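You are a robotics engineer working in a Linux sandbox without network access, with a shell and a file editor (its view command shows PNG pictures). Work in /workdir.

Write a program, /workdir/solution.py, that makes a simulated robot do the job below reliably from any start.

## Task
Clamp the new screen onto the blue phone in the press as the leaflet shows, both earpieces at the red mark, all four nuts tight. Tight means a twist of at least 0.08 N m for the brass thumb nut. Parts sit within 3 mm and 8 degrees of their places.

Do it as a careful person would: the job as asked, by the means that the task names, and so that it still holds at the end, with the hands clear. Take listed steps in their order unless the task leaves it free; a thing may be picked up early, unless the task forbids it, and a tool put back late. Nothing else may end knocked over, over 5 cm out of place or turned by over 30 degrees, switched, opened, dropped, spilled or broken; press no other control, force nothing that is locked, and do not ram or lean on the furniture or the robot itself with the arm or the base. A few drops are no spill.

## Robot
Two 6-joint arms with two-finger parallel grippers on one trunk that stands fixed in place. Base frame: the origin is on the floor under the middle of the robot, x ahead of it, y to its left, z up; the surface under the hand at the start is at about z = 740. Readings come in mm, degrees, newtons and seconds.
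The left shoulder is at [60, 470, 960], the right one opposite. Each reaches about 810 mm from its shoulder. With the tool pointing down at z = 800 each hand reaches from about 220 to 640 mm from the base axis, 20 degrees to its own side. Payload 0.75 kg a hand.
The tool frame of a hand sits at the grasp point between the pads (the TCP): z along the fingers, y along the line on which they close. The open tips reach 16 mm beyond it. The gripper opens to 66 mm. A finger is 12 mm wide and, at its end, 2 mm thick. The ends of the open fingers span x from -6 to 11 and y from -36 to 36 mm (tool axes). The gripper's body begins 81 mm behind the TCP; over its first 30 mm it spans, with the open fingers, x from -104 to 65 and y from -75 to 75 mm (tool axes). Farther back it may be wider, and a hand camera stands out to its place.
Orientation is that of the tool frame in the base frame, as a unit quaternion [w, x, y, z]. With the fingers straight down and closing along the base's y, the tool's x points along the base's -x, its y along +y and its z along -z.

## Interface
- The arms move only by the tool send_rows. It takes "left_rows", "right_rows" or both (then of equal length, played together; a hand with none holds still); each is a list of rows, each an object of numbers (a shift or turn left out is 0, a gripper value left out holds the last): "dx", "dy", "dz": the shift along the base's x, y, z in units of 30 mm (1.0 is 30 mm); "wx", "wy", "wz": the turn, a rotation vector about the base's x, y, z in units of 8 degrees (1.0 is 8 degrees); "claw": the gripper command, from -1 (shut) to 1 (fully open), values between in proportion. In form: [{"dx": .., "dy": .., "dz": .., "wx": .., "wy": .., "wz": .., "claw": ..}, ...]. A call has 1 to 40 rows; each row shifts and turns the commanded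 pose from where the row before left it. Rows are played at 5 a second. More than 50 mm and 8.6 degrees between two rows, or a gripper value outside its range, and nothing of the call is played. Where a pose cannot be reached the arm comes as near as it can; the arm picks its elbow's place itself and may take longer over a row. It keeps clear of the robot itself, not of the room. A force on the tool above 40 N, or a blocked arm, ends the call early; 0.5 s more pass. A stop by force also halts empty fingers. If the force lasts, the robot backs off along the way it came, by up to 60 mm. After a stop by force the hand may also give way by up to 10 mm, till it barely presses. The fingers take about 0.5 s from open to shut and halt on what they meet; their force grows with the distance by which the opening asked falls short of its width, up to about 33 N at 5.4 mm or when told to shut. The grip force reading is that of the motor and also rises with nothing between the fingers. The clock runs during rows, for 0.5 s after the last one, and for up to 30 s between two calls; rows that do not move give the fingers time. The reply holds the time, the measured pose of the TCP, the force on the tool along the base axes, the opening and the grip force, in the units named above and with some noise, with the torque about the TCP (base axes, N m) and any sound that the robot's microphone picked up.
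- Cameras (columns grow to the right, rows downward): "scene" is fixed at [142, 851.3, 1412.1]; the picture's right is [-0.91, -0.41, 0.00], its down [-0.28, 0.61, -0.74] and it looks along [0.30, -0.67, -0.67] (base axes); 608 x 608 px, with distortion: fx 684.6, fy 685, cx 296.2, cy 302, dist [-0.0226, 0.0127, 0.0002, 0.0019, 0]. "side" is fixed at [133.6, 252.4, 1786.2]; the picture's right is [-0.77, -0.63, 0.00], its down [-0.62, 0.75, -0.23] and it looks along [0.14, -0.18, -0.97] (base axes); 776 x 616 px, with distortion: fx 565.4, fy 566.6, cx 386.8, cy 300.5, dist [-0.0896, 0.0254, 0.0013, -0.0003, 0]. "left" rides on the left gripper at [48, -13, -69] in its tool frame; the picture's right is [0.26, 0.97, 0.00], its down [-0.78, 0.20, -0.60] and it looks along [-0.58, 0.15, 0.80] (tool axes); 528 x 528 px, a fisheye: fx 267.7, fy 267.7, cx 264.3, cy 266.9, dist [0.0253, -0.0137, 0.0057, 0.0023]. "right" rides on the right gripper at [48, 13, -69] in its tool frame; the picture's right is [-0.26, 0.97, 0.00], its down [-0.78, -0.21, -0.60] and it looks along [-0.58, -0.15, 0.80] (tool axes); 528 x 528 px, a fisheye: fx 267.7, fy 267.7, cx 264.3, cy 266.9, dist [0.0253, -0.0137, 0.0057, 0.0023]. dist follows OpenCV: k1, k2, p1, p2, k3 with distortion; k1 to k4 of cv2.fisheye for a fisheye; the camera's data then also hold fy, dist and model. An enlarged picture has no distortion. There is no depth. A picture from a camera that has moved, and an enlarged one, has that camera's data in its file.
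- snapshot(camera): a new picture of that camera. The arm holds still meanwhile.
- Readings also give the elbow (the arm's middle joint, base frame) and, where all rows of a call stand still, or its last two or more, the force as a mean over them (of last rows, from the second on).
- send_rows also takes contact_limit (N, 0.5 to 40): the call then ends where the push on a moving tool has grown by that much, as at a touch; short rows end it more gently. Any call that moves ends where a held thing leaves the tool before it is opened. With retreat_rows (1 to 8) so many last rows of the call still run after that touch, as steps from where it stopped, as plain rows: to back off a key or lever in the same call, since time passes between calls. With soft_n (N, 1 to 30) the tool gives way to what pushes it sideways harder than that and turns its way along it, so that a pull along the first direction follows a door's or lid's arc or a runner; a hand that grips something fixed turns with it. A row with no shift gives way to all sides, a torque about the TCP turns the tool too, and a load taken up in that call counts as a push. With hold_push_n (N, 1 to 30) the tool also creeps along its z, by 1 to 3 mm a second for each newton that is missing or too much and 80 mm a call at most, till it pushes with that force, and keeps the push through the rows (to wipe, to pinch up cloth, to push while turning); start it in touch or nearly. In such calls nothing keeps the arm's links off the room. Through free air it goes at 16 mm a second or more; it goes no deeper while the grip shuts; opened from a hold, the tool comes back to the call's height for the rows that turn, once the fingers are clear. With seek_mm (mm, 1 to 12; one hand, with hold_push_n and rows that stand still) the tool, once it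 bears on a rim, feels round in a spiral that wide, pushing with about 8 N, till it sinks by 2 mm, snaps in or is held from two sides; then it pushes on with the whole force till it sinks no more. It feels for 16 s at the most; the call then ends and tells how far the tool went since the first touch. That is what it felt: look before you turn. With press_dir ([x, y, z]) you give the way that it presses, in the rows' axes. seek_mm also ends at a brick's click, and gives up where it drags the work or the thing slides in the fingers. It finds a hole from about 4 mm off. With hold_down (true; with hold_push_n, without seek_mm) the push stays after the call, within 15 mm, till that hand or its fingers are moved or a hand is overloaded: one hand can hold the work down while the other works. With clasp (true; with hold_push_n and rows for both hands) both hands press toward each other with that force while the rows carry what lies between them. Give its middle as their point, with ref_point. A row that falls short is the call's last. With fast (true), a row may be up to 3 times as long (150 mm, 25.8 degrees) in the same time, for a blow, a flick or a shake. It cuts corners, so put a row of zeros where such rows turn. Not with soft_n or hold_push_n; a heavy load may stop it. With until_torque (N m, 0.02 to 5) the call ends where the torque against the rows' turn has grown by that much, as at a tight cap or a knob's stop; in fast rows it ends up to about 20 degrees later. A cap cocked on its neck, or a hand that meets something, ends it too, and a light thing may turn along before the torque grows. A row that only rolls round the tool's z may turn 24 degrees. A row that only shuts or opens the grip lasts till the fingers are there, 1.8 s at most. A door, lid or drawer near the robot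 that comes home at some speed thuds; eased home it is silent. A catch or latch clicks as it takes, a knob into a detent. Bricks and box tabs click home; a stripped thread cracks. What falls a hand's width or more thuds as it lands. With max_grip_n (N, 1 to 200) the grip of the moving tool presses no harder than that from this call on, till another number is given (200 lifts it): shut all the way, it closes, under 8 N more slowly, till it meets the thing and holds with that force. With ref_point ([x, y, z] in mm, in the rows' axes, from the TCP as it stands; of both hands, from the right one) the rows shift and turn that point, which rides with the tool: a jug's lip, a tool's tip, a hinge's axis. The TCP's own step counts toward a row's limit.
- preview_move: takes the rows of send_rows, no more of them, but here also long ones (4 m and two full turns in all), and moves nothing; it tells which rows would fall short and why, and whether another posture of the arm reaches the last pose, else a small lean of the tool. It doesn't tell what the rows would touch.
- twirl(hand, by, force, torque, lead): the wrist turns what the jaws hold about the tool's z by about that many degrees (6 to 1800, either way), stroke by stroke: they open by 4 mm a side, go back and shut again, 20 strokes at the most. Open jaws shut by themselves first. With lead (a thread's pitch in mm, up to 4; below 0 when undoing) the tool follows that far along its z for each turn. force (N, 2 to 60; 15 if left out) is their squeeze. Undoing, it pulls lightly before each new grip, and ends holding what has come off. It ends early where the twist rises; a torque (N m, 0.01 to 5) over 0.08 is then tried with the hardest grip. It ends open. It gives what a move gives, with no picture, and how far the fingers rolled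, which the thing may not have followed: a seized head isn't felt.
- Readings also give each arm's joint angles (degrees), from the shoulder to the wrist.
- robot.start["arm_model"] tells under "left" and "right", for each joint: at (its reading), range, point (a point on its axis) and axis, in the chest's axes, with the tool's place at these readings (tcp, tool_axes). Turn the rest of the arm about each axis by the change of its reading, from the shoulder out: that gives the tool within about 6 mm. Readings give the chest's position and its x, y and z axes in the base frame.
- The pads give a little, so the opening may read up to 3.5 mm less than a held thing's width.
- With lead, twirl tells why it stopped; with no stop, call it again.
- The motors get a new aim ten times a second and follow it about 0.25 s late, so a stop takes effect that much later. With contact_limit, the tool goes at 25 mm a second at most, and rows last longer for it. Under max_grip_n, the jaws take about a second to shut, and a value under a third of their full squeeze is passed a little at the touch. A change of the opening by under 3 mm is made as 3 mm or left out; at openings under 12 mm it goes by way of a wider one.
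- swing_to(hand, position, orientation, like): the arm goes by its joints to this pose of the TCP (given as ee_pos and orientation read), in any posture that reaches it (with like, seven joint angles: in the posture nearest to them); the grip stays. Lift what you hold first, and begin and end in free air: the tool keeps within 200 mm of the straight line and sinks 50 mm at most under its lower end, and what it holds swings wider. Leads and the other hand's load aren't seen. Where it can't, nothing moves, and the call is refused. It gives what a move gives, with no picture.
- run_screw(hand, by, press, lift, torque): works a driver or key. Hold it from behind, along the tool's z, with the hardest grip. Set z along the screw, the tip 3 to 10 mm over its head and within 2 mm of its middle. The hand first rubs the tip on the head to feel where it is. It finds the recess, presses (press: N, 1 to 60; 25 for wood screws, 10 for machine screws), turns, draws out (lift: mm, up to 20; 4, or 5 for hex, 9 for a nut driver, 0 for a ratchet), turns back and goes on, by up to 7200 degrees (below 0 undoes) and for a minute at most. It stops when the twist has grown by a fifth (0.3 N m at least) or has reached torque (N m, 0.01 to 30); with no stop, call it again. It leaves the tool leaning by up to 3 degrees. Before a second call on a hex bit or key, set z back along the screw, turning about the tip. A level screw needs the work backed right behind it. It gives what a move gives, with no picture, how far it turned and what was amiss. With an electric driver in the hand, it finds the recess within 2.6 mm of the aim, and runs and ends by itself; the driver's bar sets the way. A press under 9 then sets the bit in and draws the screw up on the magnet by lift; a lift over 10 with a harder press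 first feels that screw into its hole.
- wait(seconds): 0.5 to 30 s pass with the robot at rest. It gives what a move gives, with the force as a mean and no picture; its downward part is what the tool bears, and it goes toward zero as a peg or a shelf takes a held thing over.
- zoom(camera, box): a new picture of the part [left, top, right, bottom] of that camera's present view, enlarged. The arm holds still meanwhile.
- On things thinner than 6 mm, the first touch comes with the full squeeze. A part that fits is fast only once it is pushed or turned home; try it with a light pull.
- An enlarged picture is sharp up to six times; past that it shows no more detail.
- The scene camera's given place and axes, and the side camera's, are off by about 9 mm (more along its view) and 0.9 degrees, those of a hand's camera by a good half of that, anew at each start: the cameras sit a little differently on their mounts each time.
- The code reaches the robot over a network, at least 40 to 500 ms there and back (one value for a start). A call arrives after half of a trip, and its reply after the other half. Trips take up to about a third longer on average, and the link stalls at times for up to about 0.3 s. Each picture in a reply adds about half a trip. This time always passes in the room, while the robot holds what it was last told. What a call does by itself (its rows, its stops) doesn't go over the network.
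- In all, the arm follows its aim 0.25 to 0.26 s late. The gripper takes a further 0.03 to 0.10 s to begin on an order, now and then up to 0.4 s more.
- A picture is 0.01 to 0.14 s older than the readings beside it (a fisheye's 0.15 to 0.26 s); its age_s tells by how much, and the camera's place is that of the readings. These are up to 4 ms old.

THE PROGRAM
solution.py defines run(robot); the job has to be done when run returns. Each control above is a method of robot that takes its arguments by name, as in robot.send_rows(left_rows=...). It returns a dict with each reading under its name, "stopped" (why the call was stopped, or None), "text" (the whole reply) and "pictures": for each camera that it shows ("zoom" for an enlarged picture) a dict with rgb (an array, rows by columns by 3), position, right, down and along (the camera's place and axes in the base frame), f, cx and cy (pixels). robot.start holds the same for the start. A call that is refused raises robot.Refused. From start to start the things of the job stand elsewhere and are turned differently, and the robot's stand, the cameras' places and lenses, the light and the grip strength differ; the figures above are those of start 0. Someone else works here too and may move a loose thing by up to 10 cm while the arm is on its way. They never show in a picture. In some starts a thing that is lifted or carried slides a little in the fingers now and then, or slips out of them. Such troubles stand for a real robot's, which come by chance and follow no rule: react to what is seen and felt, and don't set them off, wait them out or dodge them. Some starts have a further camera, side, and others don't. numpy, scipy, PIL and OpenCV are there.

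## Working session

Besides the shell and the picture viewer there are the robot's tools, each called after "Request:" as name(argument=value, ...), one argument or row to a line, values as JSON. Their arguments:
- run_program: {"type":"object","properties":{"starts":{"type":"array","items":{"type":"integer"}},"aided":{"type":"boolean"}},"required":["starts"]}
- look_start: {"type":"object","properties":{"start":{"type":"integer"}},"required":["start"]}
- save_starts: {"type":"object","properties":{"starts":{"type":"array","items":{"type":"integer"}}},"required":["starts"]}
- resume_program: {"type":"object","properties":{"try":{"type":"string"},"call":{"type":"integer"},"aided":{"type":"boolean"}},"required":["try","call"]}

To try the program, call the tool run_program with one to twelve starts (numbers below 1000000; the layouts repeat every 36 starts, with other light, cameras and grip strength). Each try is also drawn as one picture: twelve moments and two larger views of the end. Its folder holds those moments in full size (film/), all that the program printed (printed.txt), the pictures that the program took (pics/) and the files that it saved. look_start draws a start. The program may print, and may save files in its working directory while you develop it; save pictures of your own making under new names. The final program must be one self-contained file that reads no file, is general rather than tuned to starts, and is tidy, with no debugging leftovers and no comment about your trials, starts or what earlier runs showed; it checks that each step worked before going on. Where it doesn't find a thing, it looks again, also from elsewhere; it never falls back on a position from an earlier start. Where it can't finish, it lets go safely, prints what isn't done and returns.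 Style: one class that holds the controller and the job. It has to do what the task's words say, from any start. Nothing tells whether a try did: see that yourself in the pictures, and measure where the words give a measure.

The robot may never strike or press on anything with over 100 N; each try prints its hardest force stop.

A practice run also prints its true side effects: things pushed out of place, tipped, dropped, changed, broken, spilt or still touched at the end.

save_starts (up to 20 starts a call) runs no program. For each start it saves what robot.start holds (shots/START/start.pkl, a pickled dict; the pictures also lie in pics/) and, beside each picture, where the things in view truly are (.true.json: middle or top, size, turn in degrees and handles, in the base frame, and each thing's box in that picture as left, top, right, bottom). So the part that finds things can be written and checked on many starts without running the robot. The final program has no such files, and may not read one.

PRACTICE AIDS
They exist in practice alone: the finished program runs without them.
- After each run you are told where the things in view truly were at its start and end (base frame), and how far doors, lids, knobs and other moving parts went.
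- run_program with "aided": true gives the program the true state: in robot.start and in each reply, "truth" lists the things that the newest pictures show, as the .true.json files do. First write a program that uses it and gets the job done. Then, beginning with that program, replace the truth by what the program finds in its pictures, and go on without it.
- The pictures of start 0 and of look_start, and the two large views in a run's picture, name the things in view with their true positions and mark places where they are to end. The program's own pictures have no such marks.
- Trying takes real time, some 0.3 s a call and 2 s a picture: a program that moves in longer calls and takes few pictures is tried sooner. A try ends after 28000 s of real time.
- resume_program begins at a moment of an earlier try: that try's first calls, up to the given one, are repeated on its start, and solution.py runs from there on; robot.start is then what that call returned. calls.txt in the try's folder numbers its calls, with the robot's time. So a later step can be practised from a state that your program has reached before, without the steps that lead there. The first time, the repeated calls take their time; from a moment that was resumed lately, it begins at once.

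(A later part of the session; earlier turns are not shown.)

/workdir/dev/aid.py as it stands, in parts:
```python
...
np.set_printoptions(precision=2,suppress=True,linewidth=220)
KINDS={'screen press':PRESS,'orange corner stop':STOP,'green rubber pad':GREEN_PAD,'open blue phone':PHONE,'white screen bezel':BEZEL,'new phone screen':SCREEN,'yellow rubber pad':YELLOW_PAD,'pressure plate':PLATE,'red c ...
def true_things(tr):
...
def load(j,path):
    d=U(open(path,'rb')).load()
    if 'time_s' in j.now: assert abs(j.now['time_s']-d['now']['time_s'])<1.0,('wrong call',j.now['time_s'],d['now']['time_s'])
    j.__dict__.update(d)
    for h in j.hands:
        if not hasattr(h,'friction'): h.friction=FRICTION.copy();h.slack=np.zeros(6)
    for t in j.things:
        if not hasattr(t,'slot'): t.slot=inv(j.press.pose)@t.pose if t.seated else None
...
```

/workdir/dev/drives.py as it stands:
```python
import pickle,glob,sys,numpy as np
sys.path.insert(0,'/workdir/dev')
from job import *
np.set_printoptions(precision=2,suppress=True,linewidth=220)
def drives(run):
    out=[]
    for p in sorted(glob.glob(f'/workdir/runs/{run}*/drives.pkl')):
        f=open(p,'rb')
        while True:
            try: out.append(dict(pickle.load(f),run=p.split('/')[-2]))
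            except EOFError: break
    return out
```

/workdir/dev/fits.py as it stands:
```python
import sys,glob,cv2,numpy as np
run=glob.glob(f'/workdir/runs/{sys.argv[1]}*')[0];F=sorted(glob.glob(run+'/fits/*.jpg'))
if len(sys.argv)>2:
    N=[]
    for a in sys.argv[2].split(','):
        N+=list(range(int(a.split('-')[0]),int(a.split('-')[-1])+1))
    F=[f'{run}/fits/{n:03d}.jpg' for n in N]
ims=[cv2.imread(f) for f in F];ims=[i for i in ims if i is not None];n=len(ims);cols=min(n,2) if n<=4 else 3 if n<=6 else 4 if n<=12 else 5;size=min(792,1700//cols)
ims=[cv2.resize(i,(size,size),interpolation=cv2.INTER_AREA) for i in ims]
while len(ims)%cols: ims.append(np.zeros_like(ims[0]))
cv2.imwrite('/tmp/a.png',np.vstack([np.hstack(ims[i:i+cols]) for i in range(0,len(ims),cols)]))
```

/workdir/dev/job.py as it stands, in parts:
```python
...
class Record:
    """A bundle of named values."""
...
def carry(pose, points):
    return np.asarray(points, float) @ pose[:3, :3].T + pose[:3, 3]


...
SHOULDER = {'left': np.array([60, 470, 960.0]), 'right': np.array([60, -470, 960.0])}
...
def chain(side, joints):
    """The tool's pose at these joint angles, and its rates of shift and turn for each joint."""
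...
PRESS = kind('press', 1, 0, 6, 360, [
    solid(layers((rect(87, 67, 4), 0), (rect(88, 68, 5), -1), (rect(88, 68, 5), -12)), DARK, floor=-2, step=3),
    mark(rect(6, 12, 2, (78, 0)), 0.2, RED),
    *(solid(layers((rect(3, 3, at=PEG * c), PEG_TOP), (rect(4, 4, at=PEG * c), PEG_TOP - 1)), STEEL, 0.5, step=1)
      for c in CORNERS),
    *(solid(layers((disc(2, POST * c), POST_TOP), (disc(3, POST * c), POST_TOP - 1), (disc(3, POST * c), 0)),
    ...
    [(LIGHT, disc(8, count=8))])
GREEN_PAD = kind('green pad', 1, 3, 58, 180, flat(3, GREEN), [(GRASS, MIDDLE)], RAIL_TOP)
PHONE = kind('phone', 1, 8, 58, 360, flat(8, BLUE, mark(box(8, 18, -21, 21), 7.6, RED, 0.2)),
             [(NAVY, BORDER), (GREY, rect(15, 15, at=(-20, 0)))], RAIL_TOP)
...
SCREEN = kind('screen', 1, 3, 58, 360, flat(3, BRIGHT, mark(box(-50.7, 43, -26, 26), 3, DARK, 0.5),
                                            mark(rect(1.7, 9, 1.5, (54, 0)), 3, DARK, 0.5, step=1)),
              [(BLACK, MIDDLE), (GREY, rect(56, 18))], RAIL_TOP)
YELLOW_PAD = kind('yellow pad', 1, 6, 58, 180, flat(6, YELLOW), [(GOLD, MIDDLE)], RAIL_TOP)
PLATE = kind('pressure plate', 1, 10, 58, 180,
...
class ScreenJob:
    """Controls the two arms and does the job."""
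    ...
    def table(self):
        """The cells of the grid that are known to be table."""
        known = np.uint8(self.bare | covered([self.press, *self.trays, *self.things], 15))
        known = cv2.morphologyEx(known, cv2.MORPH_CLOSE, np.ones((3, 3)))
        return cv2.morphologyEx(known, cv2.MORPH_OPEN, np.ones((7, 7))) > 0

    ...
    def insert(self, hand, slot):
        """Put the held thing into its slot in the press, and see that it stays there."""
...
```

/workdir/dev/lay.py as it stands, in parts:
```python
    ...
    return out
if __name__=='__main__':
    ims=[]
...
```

```bash
cd /workdir; grep -v '^\s*$' runs/049_start16/printed.txt | awk '/t1647 tighten/,/t2018 thumb/' | grep -v "   shut\|SAVED" | cut -c1-150; python3 dev/fits.py 049_start16 148-153
```

```text
== t1647 tighten left [30. 44. 48.]
  [143] t1652 locate thumb  0.99/88 [-0.4 -1.1  1.  -0.  -0.   0.3]
  [144] t1657 locate thumb  0.98/89 [ 0.5  0.8 -0.8 -0.1 -0.1  0.8]
   spin 47.1 wound 160 seen z 48.2 22.4
  [145] t1672 locate thumb  0.98/89 [ 0.2 -0.1 -0.1 -0.1 -0.1  0.4]
   spin 46.2 wound 160 seen z 48.0 22.4
  [146] t1688 locate thumb  1.00/91 [ 0.3  0.  -0.8 -0.1 -0.1  1.1]
   spin 45.3 wound 160 seen z 47.2 22.4
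  [147] t1701 locate thumb  1.00/91 [ 0.2 -0.5 -0.9 -0.1 -0.1 -1.1]
   spin 44.4 wound 160 seen z 46.3 22.6
  [148] t1716 locate thumb  0.99/90 [-0.1  0.2 -0.5 -0.  -0.1  0.6]
   spin 43.6 wound 160 seen z 45.8 22.6
  [149] t1730 locate thumb  0.95/86 [-0.2  0.  -1.1 -0.  -0.   0.7]
   spin 42.7 wound 160 seen z 44.7 22.8
  [150] t1745 locate thumb  0.97/88 [ 0.1  0.1 -1.  -0.1 -0.  -1.2]
   steps 2/0.1 7/-0.0 8/-0.6 -3/0.7 9/0.3 10/0.2 7/-0.1 9/-0.1 7/0.1 5/-0.3 6/0.0 8/-3.7 4/0.7 4/-0.6 4/2.9 2/-0.2 7/-0.3 11/-0.8 15/-2.4 13/-2.2 14/-
   wrench False friction 0.10 wound 130 19.6
  [151] t1785 locate thumb  0.05/4 [-1.2 -0.2  0.1  0.  -0.   0. ]
the nut is not on its post; looking again
   sight True [478.38 119.43 -17.38]
   found thumb nut [522.9 152.4 792.   -0.3  -9.3  -1. ] 0.9
   sight True [478.35 119.42 -17.4 ]
  [152] t1805 aim_at press 0.85/188 [-0.2 -0.   0.  -0.   0.1 -0. ]
  [153] t1805 locate thumb  0.83/71 [-2.1 -1.7 -0.9 -0.   0.   1.2]
   sight True [478.36 119.47 -17.38]
  [154] t1809 aim_at press 0.85/187 [-0.   0.1 -0.  -0.  -0.   0. ]
  [155] t1809 locate thumb  0.85/73 [-2.5  0.9 -1.1 -0.   0.   3. ]
   sight True [478.38 119.52 -17.38]
  [156] t1814 aim_at press 0.84/186 [ 0.   0.2 -0.  -0.1 -0.  -0. ]
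  [157] t1814 locate thumb  0.78/69 [-0.4  2.7 -1.   0.   0.   4. ]
   sight True [478.4  119.56 -17.38]
  [158] t1818 aim_at press 0.85/187 [-0.1  0.2 -0.  -0.   0.  -0. ]
  [159] t1818 locate thumb  0.86/75 [ 2.1  1.6 -1.1  0.   0.   1.6]
   sight True [478.41 119.55 -17.37]
  [160] t1823 aim_at press 0.85/188 [ 0.2 -0.1 -0.  -0.1 -0.   0. ]
  [161] t1823 locate thumb  0.83/72 [ 2.5 -0.9 -1.1 -0.  -0.   0.7]
   sight True [478.42 119.53 -17.37]
  [162] t1827 aim_at press 0.84/186 [ 0.2 -0.1 -0.1 -0.1 -0.   0. ]
  [163] t1827 locate thumb  0.87/75 [ 0.4 -2.5 -1.1 -0.  -0.   1. ]
== t1827 thumb nut L x-2 (3, 60, 0, 0) cost 14 from [523. 152. 792.  -1.] slot [30. 44. 48.  0.]
  [164] t1834 locate thumb  0.94/82 [-2.6 -1.6  5.8 -5.6  9.8 -0.4]
  [165] t1844 check_hold thumb  0.89/58 [-0.4  0.2 -2.3 -0.1 -0.  -0.2]
the left arm was stopped: stopped in row 9 (left hand): the held thing left the tool; the commanded pose is now the measured one; looking again
   sight True [474.46 129.66 -10.69]
   found thumb nut [512.7 170.2 792.6  10.3  -4.2  -0.6] 0.92
   sight True [474.36 129.43 -10.7 ]
  [166] t1869 aim_at press 0.84/185 [-0.5  0.1 -0.2 -0.1  0.1 -0. ]
  [167] t1869 locate thumb  0.77/68 [-2.2 -1.6 -1.   0.   0.   0.5]
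   sight True [474.34 129.4  -10.7 ]
  [168] t1874 aim_at press 0.85/186 [-0.7  0.2 -0.2 -0.1  0.1 -0. ]
  [169] t1874 locate thumb  0.84/72 [-2.3  1.  -1.2 -0.   0.   2.6]
== t1874 tighten left [30. 44. 48.]
  [170] t1880 locate thumb  0.70/64 [-0.9  2.8 -2.3 -0.   0.1  0.8]
  [171] t1886 locate thumb  0.93/85 [ 0.6 -3.3 -2.4 -0.  -0.   1.3]
   spin 43.0 wound -149 seen z 43.3 16.9
  [172] t1894 locate thumb  0.98/86 [ 1.5  5.  -0.3 -0.1 -0.  -0.9]
   steps 12/-0.9 16/-1.1 32/-1.2
the left arm was stopped: stopped in row 2 (left hand): the held thing left the tool; the commanded pose is now the measured one; looking again
   sight True [474.22 129.61 -10.63]
   found thumb nut [510.1 170.9 794.5  -2.7  -4.4  -0.2] 0.98
   sight True [474.06 129.93 -10.53]
  [173] t1926 aim_at press 0.80/172 [-1.7  1.9 -0.3 -0.   0.1  1.6]
  [174] t1926 locate thumb  0.83/73 [-2.2 -1.6 -1.1 -0.   0.   0.3]
   sight True [473.62 130.68  -9.71]
  [175] t1931 aim_at press 0.83/183 [-1.   1.3 -0.1 -0.1  0.1  0.8]
  [176] t1931 locate thumb  0.82/72 [-2.4  1.1 -0.9  0.   0.  -1.5]
   sight True [473.43 131.57  -9.12]
  [177] t1936 aim_at press 0.85/182 [-0.7  0.8 -0.4 -0.   0.1  0.2]
  [178] t1936 locate thumb  0.80/71 [-0.3  2.7 -1.2  0.   0.   4.4]
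   sight True [473.29 131.79  -9.05]
  [179] t1941 aim_at press 0.84/186 [-0.5  0.3 -0.2 -0.1  0.   0.1]
  [180] t1941 locate thumb  0.88/77 [ 2.1  1.6 -1.   0.   0.   2.2]
   sight True [473.23 131.92  -9.01]
  [181] t1945 aim_at press 0.85/186 [-0.3  0.5 -0.1 -0.1  0.   0.1]
  [182] t1945 locate thumb  0.81/72 [ 2.5 -1.  -1.1  0.  -0.   4.4]
   sight True [473.17 132.    -8.98]
  [183] t1950 aim_at press 0.85/186 [-0.3  0.3 -0.1 -0.   0.   0.1]
  [184] t1950 locate thumb  0.82/73 [ 0.3 -2.6 -1.  -0.  -0.   0.1]
== t1950 thumb nut L x-0 (3, 90, 0, 0) cost 10 from [510. 171. 794.  -0.] slot [30. 44. 48.  0.]
  [185] t1958 locate thumb  0.85/77 [-0.  -0.2  0.7 -0.9 -0.8 -1.5]
  [186] t1971 check_hold thumb  0.86/57 [-0.4 -1.4 -0.4 -0.2  0.1 -0.7]
the left arm was stopped: stopped in row 9 (left hand): the held thing left the tool; the commanded pose is now the measured one; looking again
   sight True [466.73 141.59  -1.64]
   found thumb nut [497.7 185.4 795.    1.6   0.2  -0.1] 0.99
   sight True [466.68 141.77  -1.66]
  [187] t1995 aim_at press 0.79/167 [ 0.1  0.  -0.2 -0.   0.1 -0. ]
  [188] t1995 locate thumb  0.82/72 [-2.2 -1.5 -1.1 -0.   0.  -0.7]
   sight True [466.77 141.72  -1.66]
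  [189] t1999 aim_at press 0.79/168 [ 0.1 -0.1 -0.2 -0.1  0.1  0. ]
  [190] t1999 locate thumb  0.81/72 [-2.4  1.3 -1.  -0.   0.   0.9]
   sight True [466.8  141.74  -1.67]
  [191] t2004 aim_at press 0.79/167 [-0.1  0.1 -0.4 -0.1  0.1 -0. ]
  [192] t2004 locate thumb  0.81/72 [-0.1  2.7 -1.1  0.  -0.   0.1]
   sight True [466.81 141.72  -1.67]
  [193] t2009 aim_at press 0.78/169 [ 0.  -0.1 -0.1 -0.1  0.1 -0. ]
  [194] t2009 locate thumb  0.80/71 [ 2.4  1.5 -0.7 -0.  -0.  -0.1]
   sight True [466.79 141.75  -1.67]
  [195] t2013 aim_at press 0.79/169 [-0.2  0.1 -0.2 -0.   0.1 -0. ]
  [196] t2013 locate thumb  0.83/74 [ 2.4 -1.3 -0.8 -0.   0.   0.5]
   sight True [466.76 141.78  -1.67]
  [197] t2018 aim_at press 0.79/169 [-0.3  0.2 -0.1 -0.   0.1 -0. ]
  [198] t2018 locate thumb  0.82/73 [ 0.  -2.7 -0.9 -0.   0.   1.8]
== t2018 thumb nut L x-0 (3, 90, 0, 0) cost 10 from [498. 185. 795.  -0.] slot [30. 44. 48.  0.]
```

View /tmp/a.png

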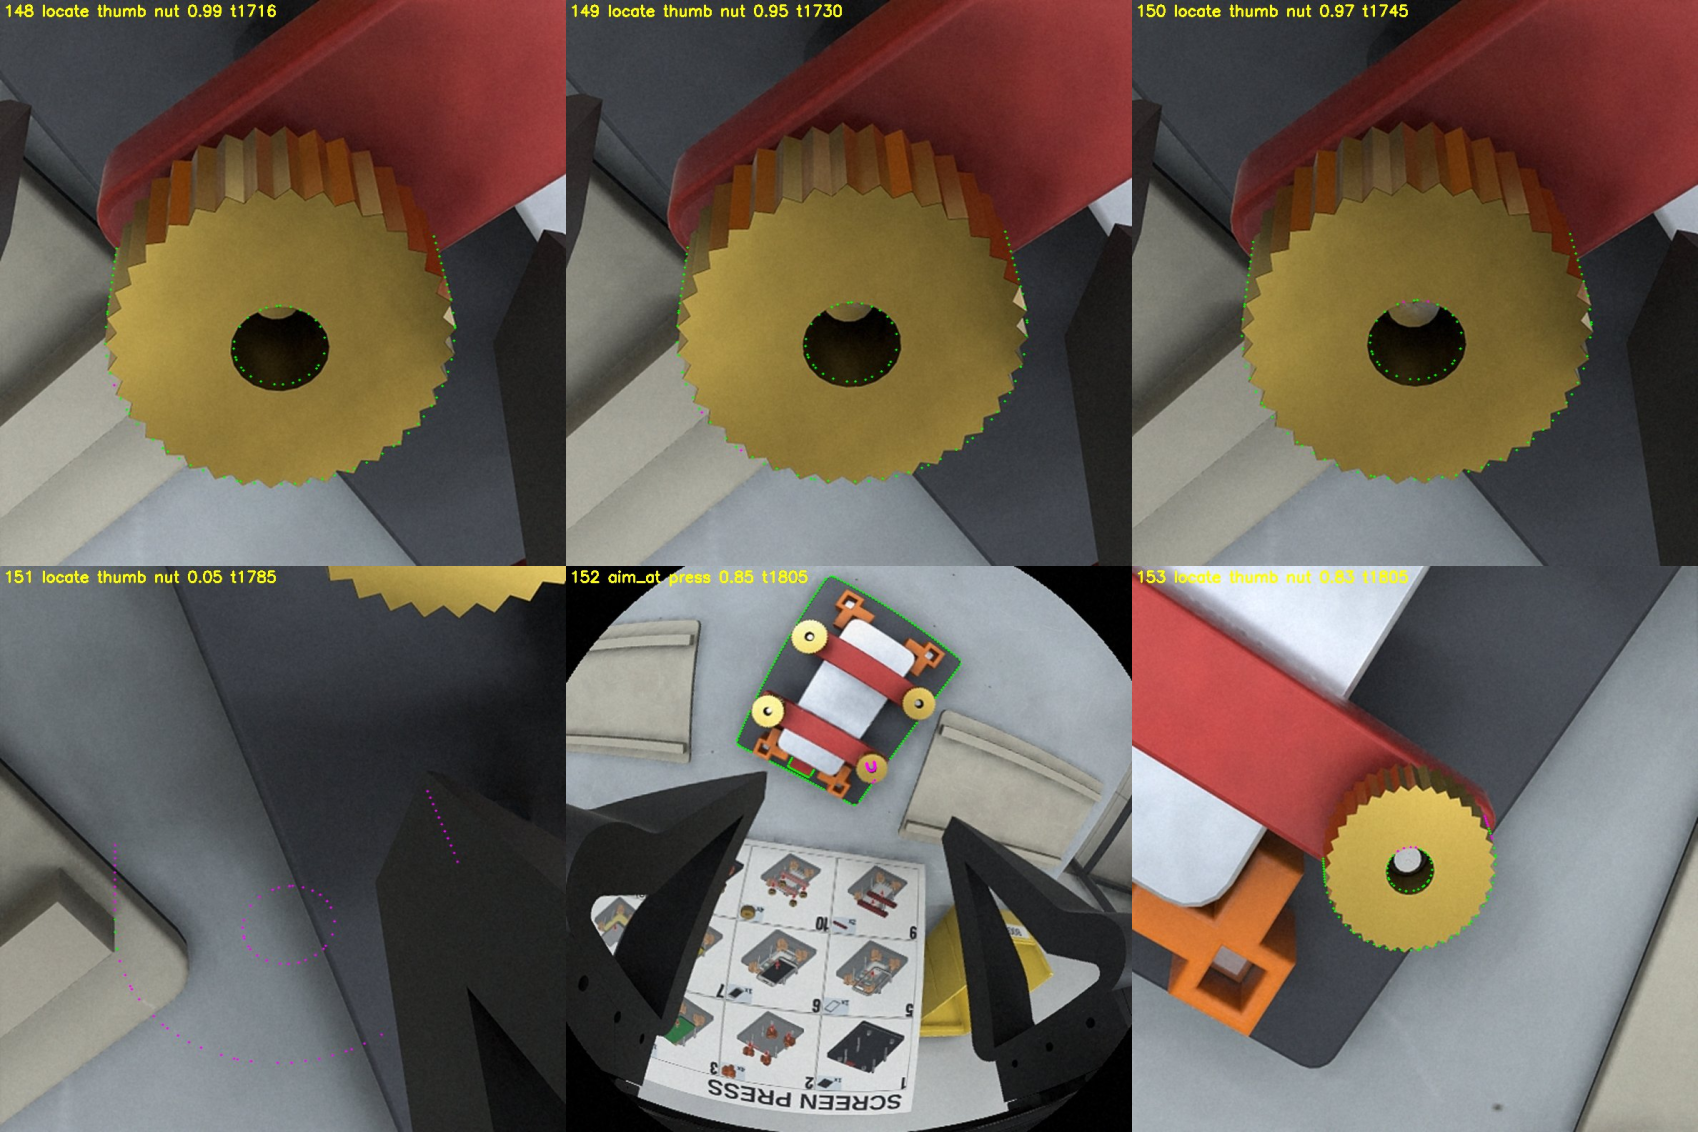

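```bash
cd /workdir; cat > /tmp/p.py <<'E'
import sys;sys.path.insert(0,'/workdir/dev')
from drives import *
run=sys.argv[1];t0,t1=map(float,sys.argv[2:4])
for d in drives(run):
    if d['run']==run and t0<=d['t']<=t1:
        s=d['side']
        A=chain(s,d['aim'])[0];B=chain(s,d['after'])[0];G=chain(s,d['before'])[0];O=chain(s,d['old'])[0]
        print(f"{d['t']:.0f}",d['who'][:2],'before',G[:3,3].round(1),d['before'].round(1),'oldaim',O[:3,3].round(0),'after',B[:3,3].round(1))
E
python3 /tmp/p.py 049_start16 1650 1800; grep -v '^\s*$' runs/049_start16/printed.txt | grep "sight\|aim_at" | sed -n 1,24p | tail -12 | cut -c1-100; awk '$2>1744 && $2<1790' runs/049_start16/calls.txt | awk '{printf "%s:%s ",$2,$4}'
```

```text
1652 ['go', 'travel'] before [492.6 101.9 864.8] [ 39.9  54.1  40.4   1.5  88.1 149.3] oldaim [497.  98. 892.] after [500.  189.5 857.1]
1655 ['go', 'straddle'] before [499.6 189.7 856.9] [ 32.3  41.5  65.7   0.5  75.2 119. ] oldaim [502. 188. 876.] after [498.6 188.9 837. ]
1656 ['go', 'straddle'] before [498.6 188.9 837. ] [ 32.5  42.5  67.8   0.4  71.7 119.2] oldaim [498. 186. 842.] after [497.9 188.2 821.6]
1659 ['settle', 'f'] before [495.7 189.8 819.2] [ 32.5  43.8  69.    0.6  69.8 159.1] oldaim [500. 189. 827.] after [498.3 189.7 821.6]
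1668 ['relax', 'run_down'] before [498.2 190.  821.2] [  32.6   43.4   69.4   -0.    69.  -159.6] oldaim [505. 187. 843.] after [498.3 190.1 821.2]
1674 ['settle', 'f'] before [497.9 190.6 820.8] [ 32.6  43.4  69.4  -0.   69.  159.1] oldaim [503. 188. 836.] after [497.9 190.5 821. ]
1675 ['settle', 'f'] before [497.9 190.5 821. ] [ 32.6  43.4  69.4  -0.   69.  159.6] oldaim [504. 187. 836.] after [498.5 190.2 821.2]
1683 ['relax', 'run_down'] before [498.8 189.8 820.4] [  32.6   43.3   69.7   -0.    68.3 -159.5] oldaim [504. 187. 836.] after [498.8 189.8 820.4]
1689 ['settle', 'f'] before [499.2 190.8 820.2] [ 32.5  43.3  69.8  -0.2  68.2 159.3] oldaim [503. 187. 835.] after [499.3 190.1 820.3]
1696 ['relax', 'run_down'] before [498.8 189.7 819.4] [  32.5   43.2   70.1    0.2   67.8 -159.2] oldaim [503. 187. 835.] after [498.8 189.7 819.4]
1702 ['settle', 'f'] before [499.7 189.8 819.6] [ 32.5  43.2  70.1   0.   67.5 159. ] oldaim [503. 187. 834.] after [499.6 189.9 819.6]
1703 ['settle', 'f'] before [499.6 189.9 819.6] [ 32.5  43.1  70.2  -0.   67.5 159.5] oldaim [503. 187. 834.] after [498.3 189.4 819.5]
1712 ['relax', 'run_down'] before [498.7 190.1 819. ] [  32.4   43.1   70.4    0.4   67.4 -159.6] oldaim [503. 186. 834.] after [498.8 190.1 819. ]
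1718 ['settle', 'f'] before [498.6 190.5 819.2] [ 32.4  43.1  70.4   0.3  67.5 159. ] oldaim [503. 188. 833.] after [498.7 189.9 819.1]
1726 ['relax', 'run_down'] before [498.9 190.  818.4] [  32.3   43.    70.7    0.5   66.9 -159.4] oldaim [503. 187. 833.] after [498.9 190.  818.4]
1732 ['settle', 'f'] before [498.5 190.5 817.9] [ 32.3  43.   70.8   0.5  66.9 158.8] oldaim [503. 188. 833.] after [498.4 190.2 818. ]
1740 ['relax', 'run_down'] before [498.2 190.2 817.6] [  32.3   43.    70.9    0.7   66.8 -160. ] oldaim [503. 187. 833.] after [498.2 190.2 817.6]
1746 ['settle', 'f'] before [498.5 191.  817.3] [ 32.3  43.   71.    0.5  66.7 159.1] oldaim [503. 188. 832.] after [498.2 190.8 817.4]
1748 ['settle', 'f'] before [498.2 190.8 817.4] [ 32.3  43.   71.    0.6  66.8 159.6] oldaim [503. 187. 832.] after [499.1 189.7 815.9]
1780 ['relax', 'run_down'] before [506.1 193.6 814.5] [  31.6   43.5   70.6    0.4   65.6 -129.8] oldaim [502. 187. 824.] after [508.  193.8 814.5]
1786 ['relax', 'get_clear'] before [503.7 195.5 815.1] [ 31.6  43.1  71.3   0.4  65.7 159.1] oldaim [511. 191. 829.] after [503.7 196.  815.2]
1790 ['go', 'let_go'] before [502.8 196.5 815.2] [ 31.6  43.1  71.2   0.2  66.1 159.4] oldaim [508. 193. 829.] after [502. 197. 865.]
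1797 ['go', 'travel'] before [502.1 197.  865.4] [ 31.7  39.2  68.3   0.1  73.2 159.2] oldaim [509. 193. 890.] after [485.3 163.2 940.9]
  [72] t848 aim_at press 0.60/101 [-0.8  0.3 -0.   0.2 -0.  -0.1]
  [78] t885 aim_at press 0.93/159 [-0.6  0.3 -0.1 -0.  -0.  -0. ]
  [84] t925 aim_at press 0.76/65 [-1.4  1.2  0.1 -0.  -0.   0.1]
  [90] t964 aim_at press 0.79/125 [-0.4  0.3 -0.2 -0.  -0.2  0.1]
  [96] t1010 aim_at press 0.73/42 [-0.3  0.5  0.  -0.4  0.5 -0.1]
  [104] t1089 aim_at press 0.79/72 [-0.5  0.6  0.3 -0.2 -0.2 -0.1]
  [113] t1165 aim_at press 1.00/49 [-0.8  0.9  0.4 -0.  -0.1 -0.1]
   sight True [478.38 119.43 -17.38]
   sight True [478.35 119.42 -17.4 ]
  [152] t1805 aim_at press 0.85/188 [-0.2 -0.   0.  -0.   0.1 -0. ]
   sight True [478.36 119.47 -17.38]
  [154] t1809 aim_at press 0.85/187 [-0.   0.1 -0.  -0.  -0.   0. ]
1745.0:send_rows 1745.2:zoom 1746.3:send_rows 1747.5:send_rows 1748.9:send_rows 1749.0:zoom 1750.2:send_rows 1750.3:zoom 1751.5:send_rows 1751.6:zoom 1752.7:send_rows 1753.0:zoom 1754.2:send_rows 1754.3:zoom 1755.4:send_rows 1755.6:zoom 1756.7:send_rows 1756.8:zoom 1758.0:send_rows 1758.1:zoom 1759.2:send_rows 1759.4:zoom 1760.5:send_rows 1760.6:zoom 1761.8:send_rows 1761.9:zoom 1763.0:send_rows 1763.1:zoom 1764.3:send_rows 1764.4:zoom 1765.5:send_rows 1765.7:zoom 1766.8:send_rows 1766.9:zoom 1768.1:send_rows 1768.2:zoom 1769.4:send_rows 1769.5:zoom 1770.6:send_rows 1770.8:zoom 1771.9:send_rows 1772.0:zoom 1773.2:send_rows 1773.3:zoom 1774.5:send_rows 1774.6:zoom 1775.7:send_rows 1775.8:zoom 1777.1:send_rows 1777.2:zoom 1778.4:send_rows 1778.5:zoom 1779.6:send_rows 1781.4:send_rows 1784.7:send_rows 1784.8:zoom 1786.0:send_rows 1787.7:send_rows 1789.8:send_rows 
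```

```bash
cd /workdir; ls runs/049_start16/pics | wc -l; ls runs/049_start16/pics | sed -n 1,5p; awk '$2>1768 && $2<1790' runs/049_start16/calls.txt | grep zoom; grep -c "zoom\|snapshot" runs/049_start16/calls.txt; ls runs/049_start16/pics | tail -3
```

```text
834
000_left.json
000_left.png
000_right.json
000_right.png
000_scene.json
1154 1768.2 s zoom
1156 1769.5 s zoom
1158 1770.8 s zoom
1160 1772.0 s zoom
1162 1773.3 s zoom
1164 1774.6 s zoom
1166 1775.8 s zoom
1168 1777.2 s zoom
1170 1778.5 s zoom
1174 1784.8 s zoom
413
989_zoom.png
996_zoom.json
996_zoom.png
```

```bash
cd /workdir; cat > dev/pics.py <<'E'
import sys,glob,cv2,numpy as np
run=f'/workdir/runs/{sys.argv[1]}';t0,t1=map(float,sys.argv[2:4]);step=int(sys.argv[4]) if len(sys.argv)>4 else 1
F=[]
for l in open(run+'/calls.txt'):
    w=l.split()
    if len(w)>3 and w[3] in('zoom','snapshot') and t0<=float(w[1])<=t1:
        f=glob.glob(f'{run}/pics/{int(w[0]):03d}_*.png')
        if f: F.append((f[0],w[1]))
F=F[::-1][::step][::-1];n=len(F);cols=min(n,3) if n<=6 else 4 if n<=12 else 6;size=min(528,1500//cols)
ims=[cv2.putText(cv2.resize(cv2.imread(f),(size,size),interpolation=cv2.INTER_AREA),t,(5,20),0,0.6,(0,255,255),2) for f,t in F]
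while len(ims)%cols: ims.append(np.zeros_like(ims[0]))
cv2.imwrite('/tmp/a.png',np.vstack([np.hstack(ims[i:i+cols]) for i in range(0,len(ims),cols)]))
E
python3 dev/pics.py 049_start16 1763 1786 1
```

```text
(no output)
```

View /tmp/a.png

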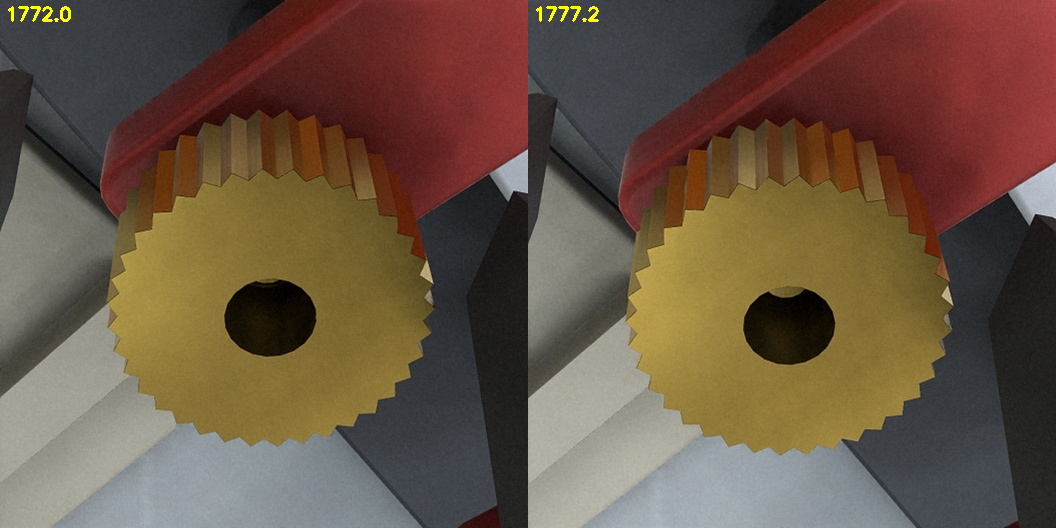

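```bash
cd /workdir; python3 - <<'E'
import re
s=open('dev/pics.py').read()
s=s.replace("F=[]\n","F=[];P=iter(sorted((f for f in glob.glob(run+'/pics/*.png') if '/000_' not in f),key=lambda f:int(f.split('/')[-1].split('_')[0])))\n")
s=s.replace("""    if len(w)>3 and w[3] in('zoom','snapshot') and t0<=float(w[1])<=t1:
        f=glob.glob(f'{run}/pics/{int(w[0]):03d}_*.png')
        if f: F.append((f[0],w[1]))
""","""    if len(w)>3 and w[3] in('zoom','snapshot'):
        f=next(P)
        if t0<=float(w[1])<=t1: F.append((f,w[1]))
""")
open('dev/pics.py','w').write(s)
E
python3 dev/pics.py 049_start16 1765 1786 1
```

```text
(no output)
```

View /tmp/a.png

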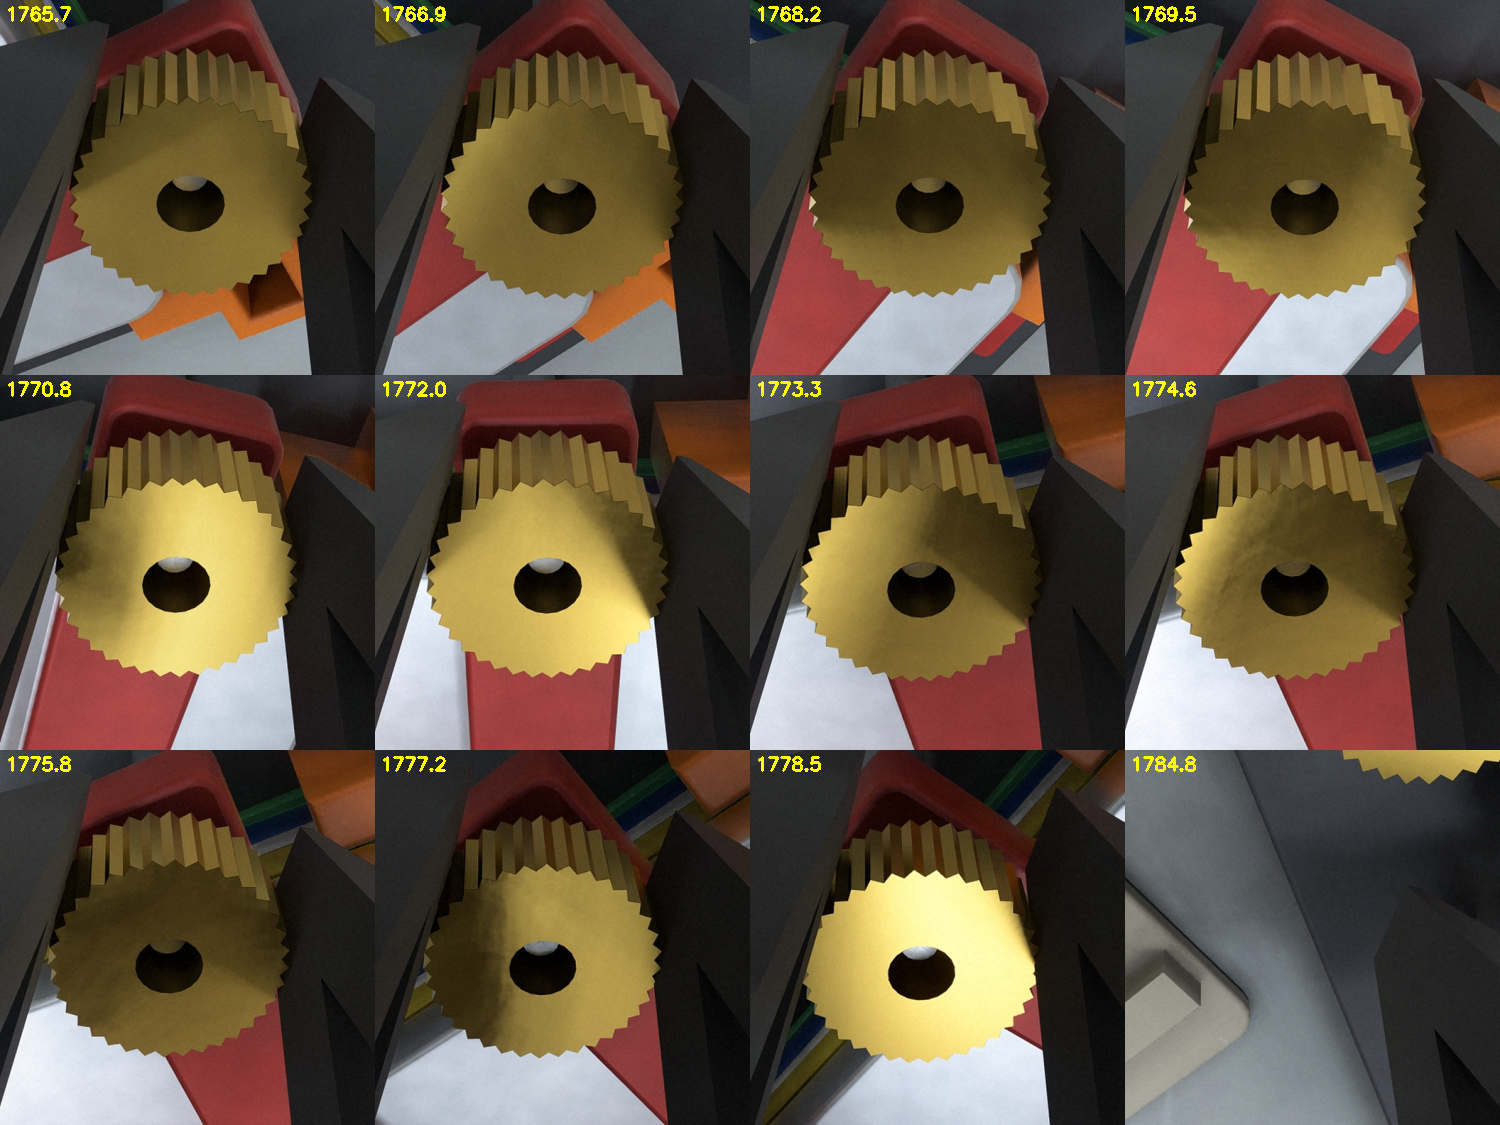

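```bash
cd /workdir; ls runs/049_start3/*.pkl | tr '\n' ' '; grep -v '^\s*$' runs/049_start3/printed.txt | grep "^==" | cut -c1-130; cat dev/lay.py; cat > dev/map.py <<'E'
import sys;sys.path.insert(0,'/workdir/dev')
from aid import *
COL={'press':(60,60,60),'corner stop':(0,140,255),'clamp bar':(0,0,200),'thumb nut':(0,200,220),'green pad':(0,160,0),'phone':(220,100,0),'bezel':(255,255,255),'screen':(0,0,0),'yellow pad':(0,230,255),'pressure plate':(190,190,190),'tray':(140,170,190)}
def draw(j,title='',extra=()):
    k=0.6;im=np.zeros((int(800*k),int(1200*k),3),np.uint8)
    t=j.table();im[:]=cv2.resize(np.where(t[::-1,::-1,None],(150,150,150),(90,70,70)).astype(np.uint8),im.shape[1::-1],interpolation=0)
    px=lambda p:np.int32(np.c_[600-p[:,1],800-p[:,0]]*k*16)
    for s in SHOULDER.values(): cv2.circle(im,tuple(int(v) for v in px(s[None])[0]),int(570*k*16),(255,0,255),1,cv2.LINE_AA,4)
    for t in [*j.trays,j.press,*j.things]:
        for b in t.kind.shape:
            if b.opaque: cv2.fillConvexPoly(im,cv2.convexHull(px(carry(t.pose,b.points))),COL[t.kind.name],cv2.LINE_AA,4)
        if t.kind in(PHONE,SCREEN,PRESS): cv2.circle(im,tuple(int(v) for v in px(carry(t.pose,[[54+24*(t.kind is PRESS),0,0]]))[0]),50,(0,0,255),-1,cv2.LINE_AA,4)
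    for kind,pose in extra: cv2.polylines(im,[cv2.convexHull(px(carry(pose,kind.shape[0].points)))],True,(0,255,0),1,cv2.LINE_AA,4)
    cv2.putText(im,title,(5,20),0,0.6,(255,255,255),2);return im
def offline(path):
    j=ScreenJob(Record(start={}));load(j,path);return j
if __name__=='__main__':
    cv2.imwrite('/tmp/a.png',np.hstack([draw(offline('/workdir/runs/'+p),p) for p in sys.argv[1:]]))
E
python3 dev/map.py $(ls runs/049_start3/c*.pkl | sort -t c -k2 -n | sed -n '1p;$p' | sed 's/runs\///')
```

```text
runs/049_start3/c107.pkl runs/049_start3/c127.pkl runs/049_start3/c142.pkl runs/049_start3/c173.pkl runs/049_start3/c208.pkl runs/049_start3/c235.pkl runs/049_start3/c259.pkl runs/049_start3/c299.pkl runs/049_start3/c323.pkl runs/049_start3/c358.pkl runs/049_start3/c392.pkl runs/049_start3/c87.pkl runs/049_start3/drives.pkl == t183 corner stop L x7 (7, 270, 0, 0) cost 54 from [400.  27. 740. -17.] to [375. -30. 150.]
== t225 corner stop L x4 (7, 0, 0, 0) cost 47 from [ 405.  108.  740. -135.] to [ 345.   30. -120.]
== t261 clamp bar L x0 (2, 180, 0, 0) cost 47 from [376. 217. 740. 108.] to [375. 285.  30.]
== t303 pull left [564.86  90.66  -7.62] -> [514.4  121.73   4.69]
== t357 pull left [516.52 122.6    9.64] -> [472.29 136.35 -11.28]
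== t387 corner stop L x4 (7, 0, 0, 0) cost 13 from [ 345.   30.  740. -120.] slot [-70. -38.   0.   0.]
== t432 corner stop L x4 (7, 180, 0, 0) cost 14 from [456. 413. 740. 172.] slot [ 70.  38.   0. 180.]
== t466 corner stop L x7 (7, 90, 0, 0) cost 20 from [398. 459. 740.  58.] slot [-70.  38.   0. -90.]
== t528 corner stop L x4 (7, 0, 21, 0) cost 81 from [375. -30. 740. 150.] slot [ 70. -38.   0.  90.]
== t571 green pad L x2 (-6.5, 180, 0, 0) cost 30 from [643. 426. 752. 168.] slot [  0.   0.   3. 180.]
== t623 phone L x-2 (-1.5, 0, 0, 0) cost 26 from [623. 342. 752. -13.] slot [0. 0. 3. 0.]
== t671 bezel L x1 (-6.5, 180, 0, 0) cost 18 from [605. 258. 752. 167.] slot [  0.   0.  10. 180.]
import json,glob,numpy as np,cv2,sys
def things(n):
    out=[]
    for f in sorted(glob.glob(f'/workdir/shots/{n}/pics/*.true.json')):
        d=json.load(open(f));d=d['things'] if isinstance(d,dict) else d
        for t in d:
            if not any(t['name']==o['name'] and t['centre']==o['centre'] for o in out): out.append(t)
    return out
if __name__=='__main__':
    ims=[]
    for n in range(18):
        im=np.full((330,480,3),255,np.uint8);f=lambda p:(int(240-p[1]*0.42),int(330-(p[0]-0)*0.42))
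        for s in(470,-470): cv2.circle(im,f((60,s)),int(595*.42),(200,200,200),1)
        for t in things(n):
            c={'screen press':(0,0,0),'orange':(0,140,255),'green':(0,180,0),'open blue':(255,0,0),'white':(150,150,150),'new':(80,80,80),'yellow':(0,220,220),'pressure':(150,100,100),'red':(0,0,255),'brass':(0,120,150)}
            col=[v for k,v in c.items() if t['name'].startswith(k)];col=col[0] if col else (255,0,255)
            a=np.radians(t['yaw']);R=np.array([[np.cos(a),-np.sin(a)],[np.sin(a),np.cos(a)]]);h=np.array(t['size'][:2])/2
            P=np.array([f(t['centre'][:2]+R@(h*k)) for k in[(1,1),(1,-1),(-1,-1),(-1,1)]]);cv2.polylines(im,[P],True,col,1,cv2.LINE_AA)
            if t['name'][:3] in('scr','ope','new'): cv2.circle(im,f(t['centre'][:2]+R@(h*(0,.8))),3,col,-1)
        cv2.putText(im,str(n),(5,20),0,.7,(0,0,0),2);cv2.drawMarker(im,f((380,0)),(255,0,255),0,8);ims.append(im)
    cv2.imwrite('/tmp/a.png',np.vstack([np.hstack(ims[i:i+4]+[np.full_like(im,255)]*(4-len(ims[i:i+4]))) for i in range(0,18,4)]))
```

View /tmp/a.png

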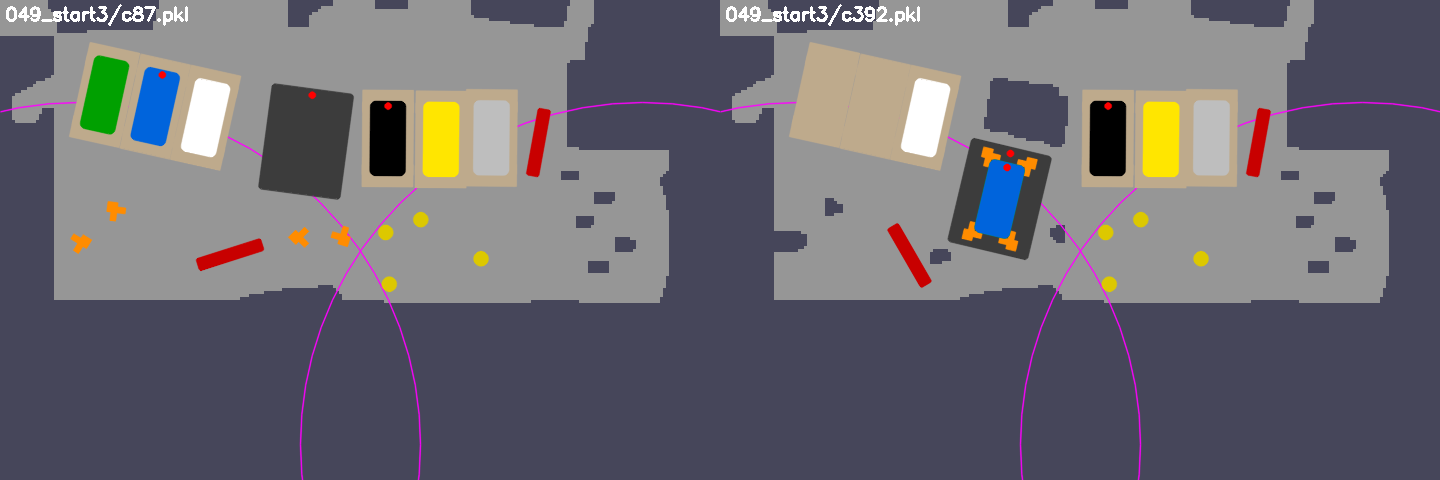

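```bash
cd /workdir; python3 - <<'E'
import sys,glob;sys.path.insert(0,'/workdir/dev')
from map import *
ims=[]
for r in ['045_start0','045_start2']+[f'049_start{k}' for k in (1,4,5,6,8,9,10,11,12,13,16)]:
    p=min(glob.glob(f'/workdir/runs/{r}/c*.pkl'),key=lambda f:int(f.split('/c')[-1][:-4]))
    ims.append(cv2.resize(draw(offline(p),r)[:380],None,fx=0.6,fy=0.6,interpolation=cv2.INTER_AREA))
while len(ims)%4: ims.append(ims[0]*0)
cv2.imwrite('/tmp/a.png',np.vstack([np.hstack(ims[i:i+4]) for i in range(0,len(ims),4)]))
E
```

```text
(no output)
```

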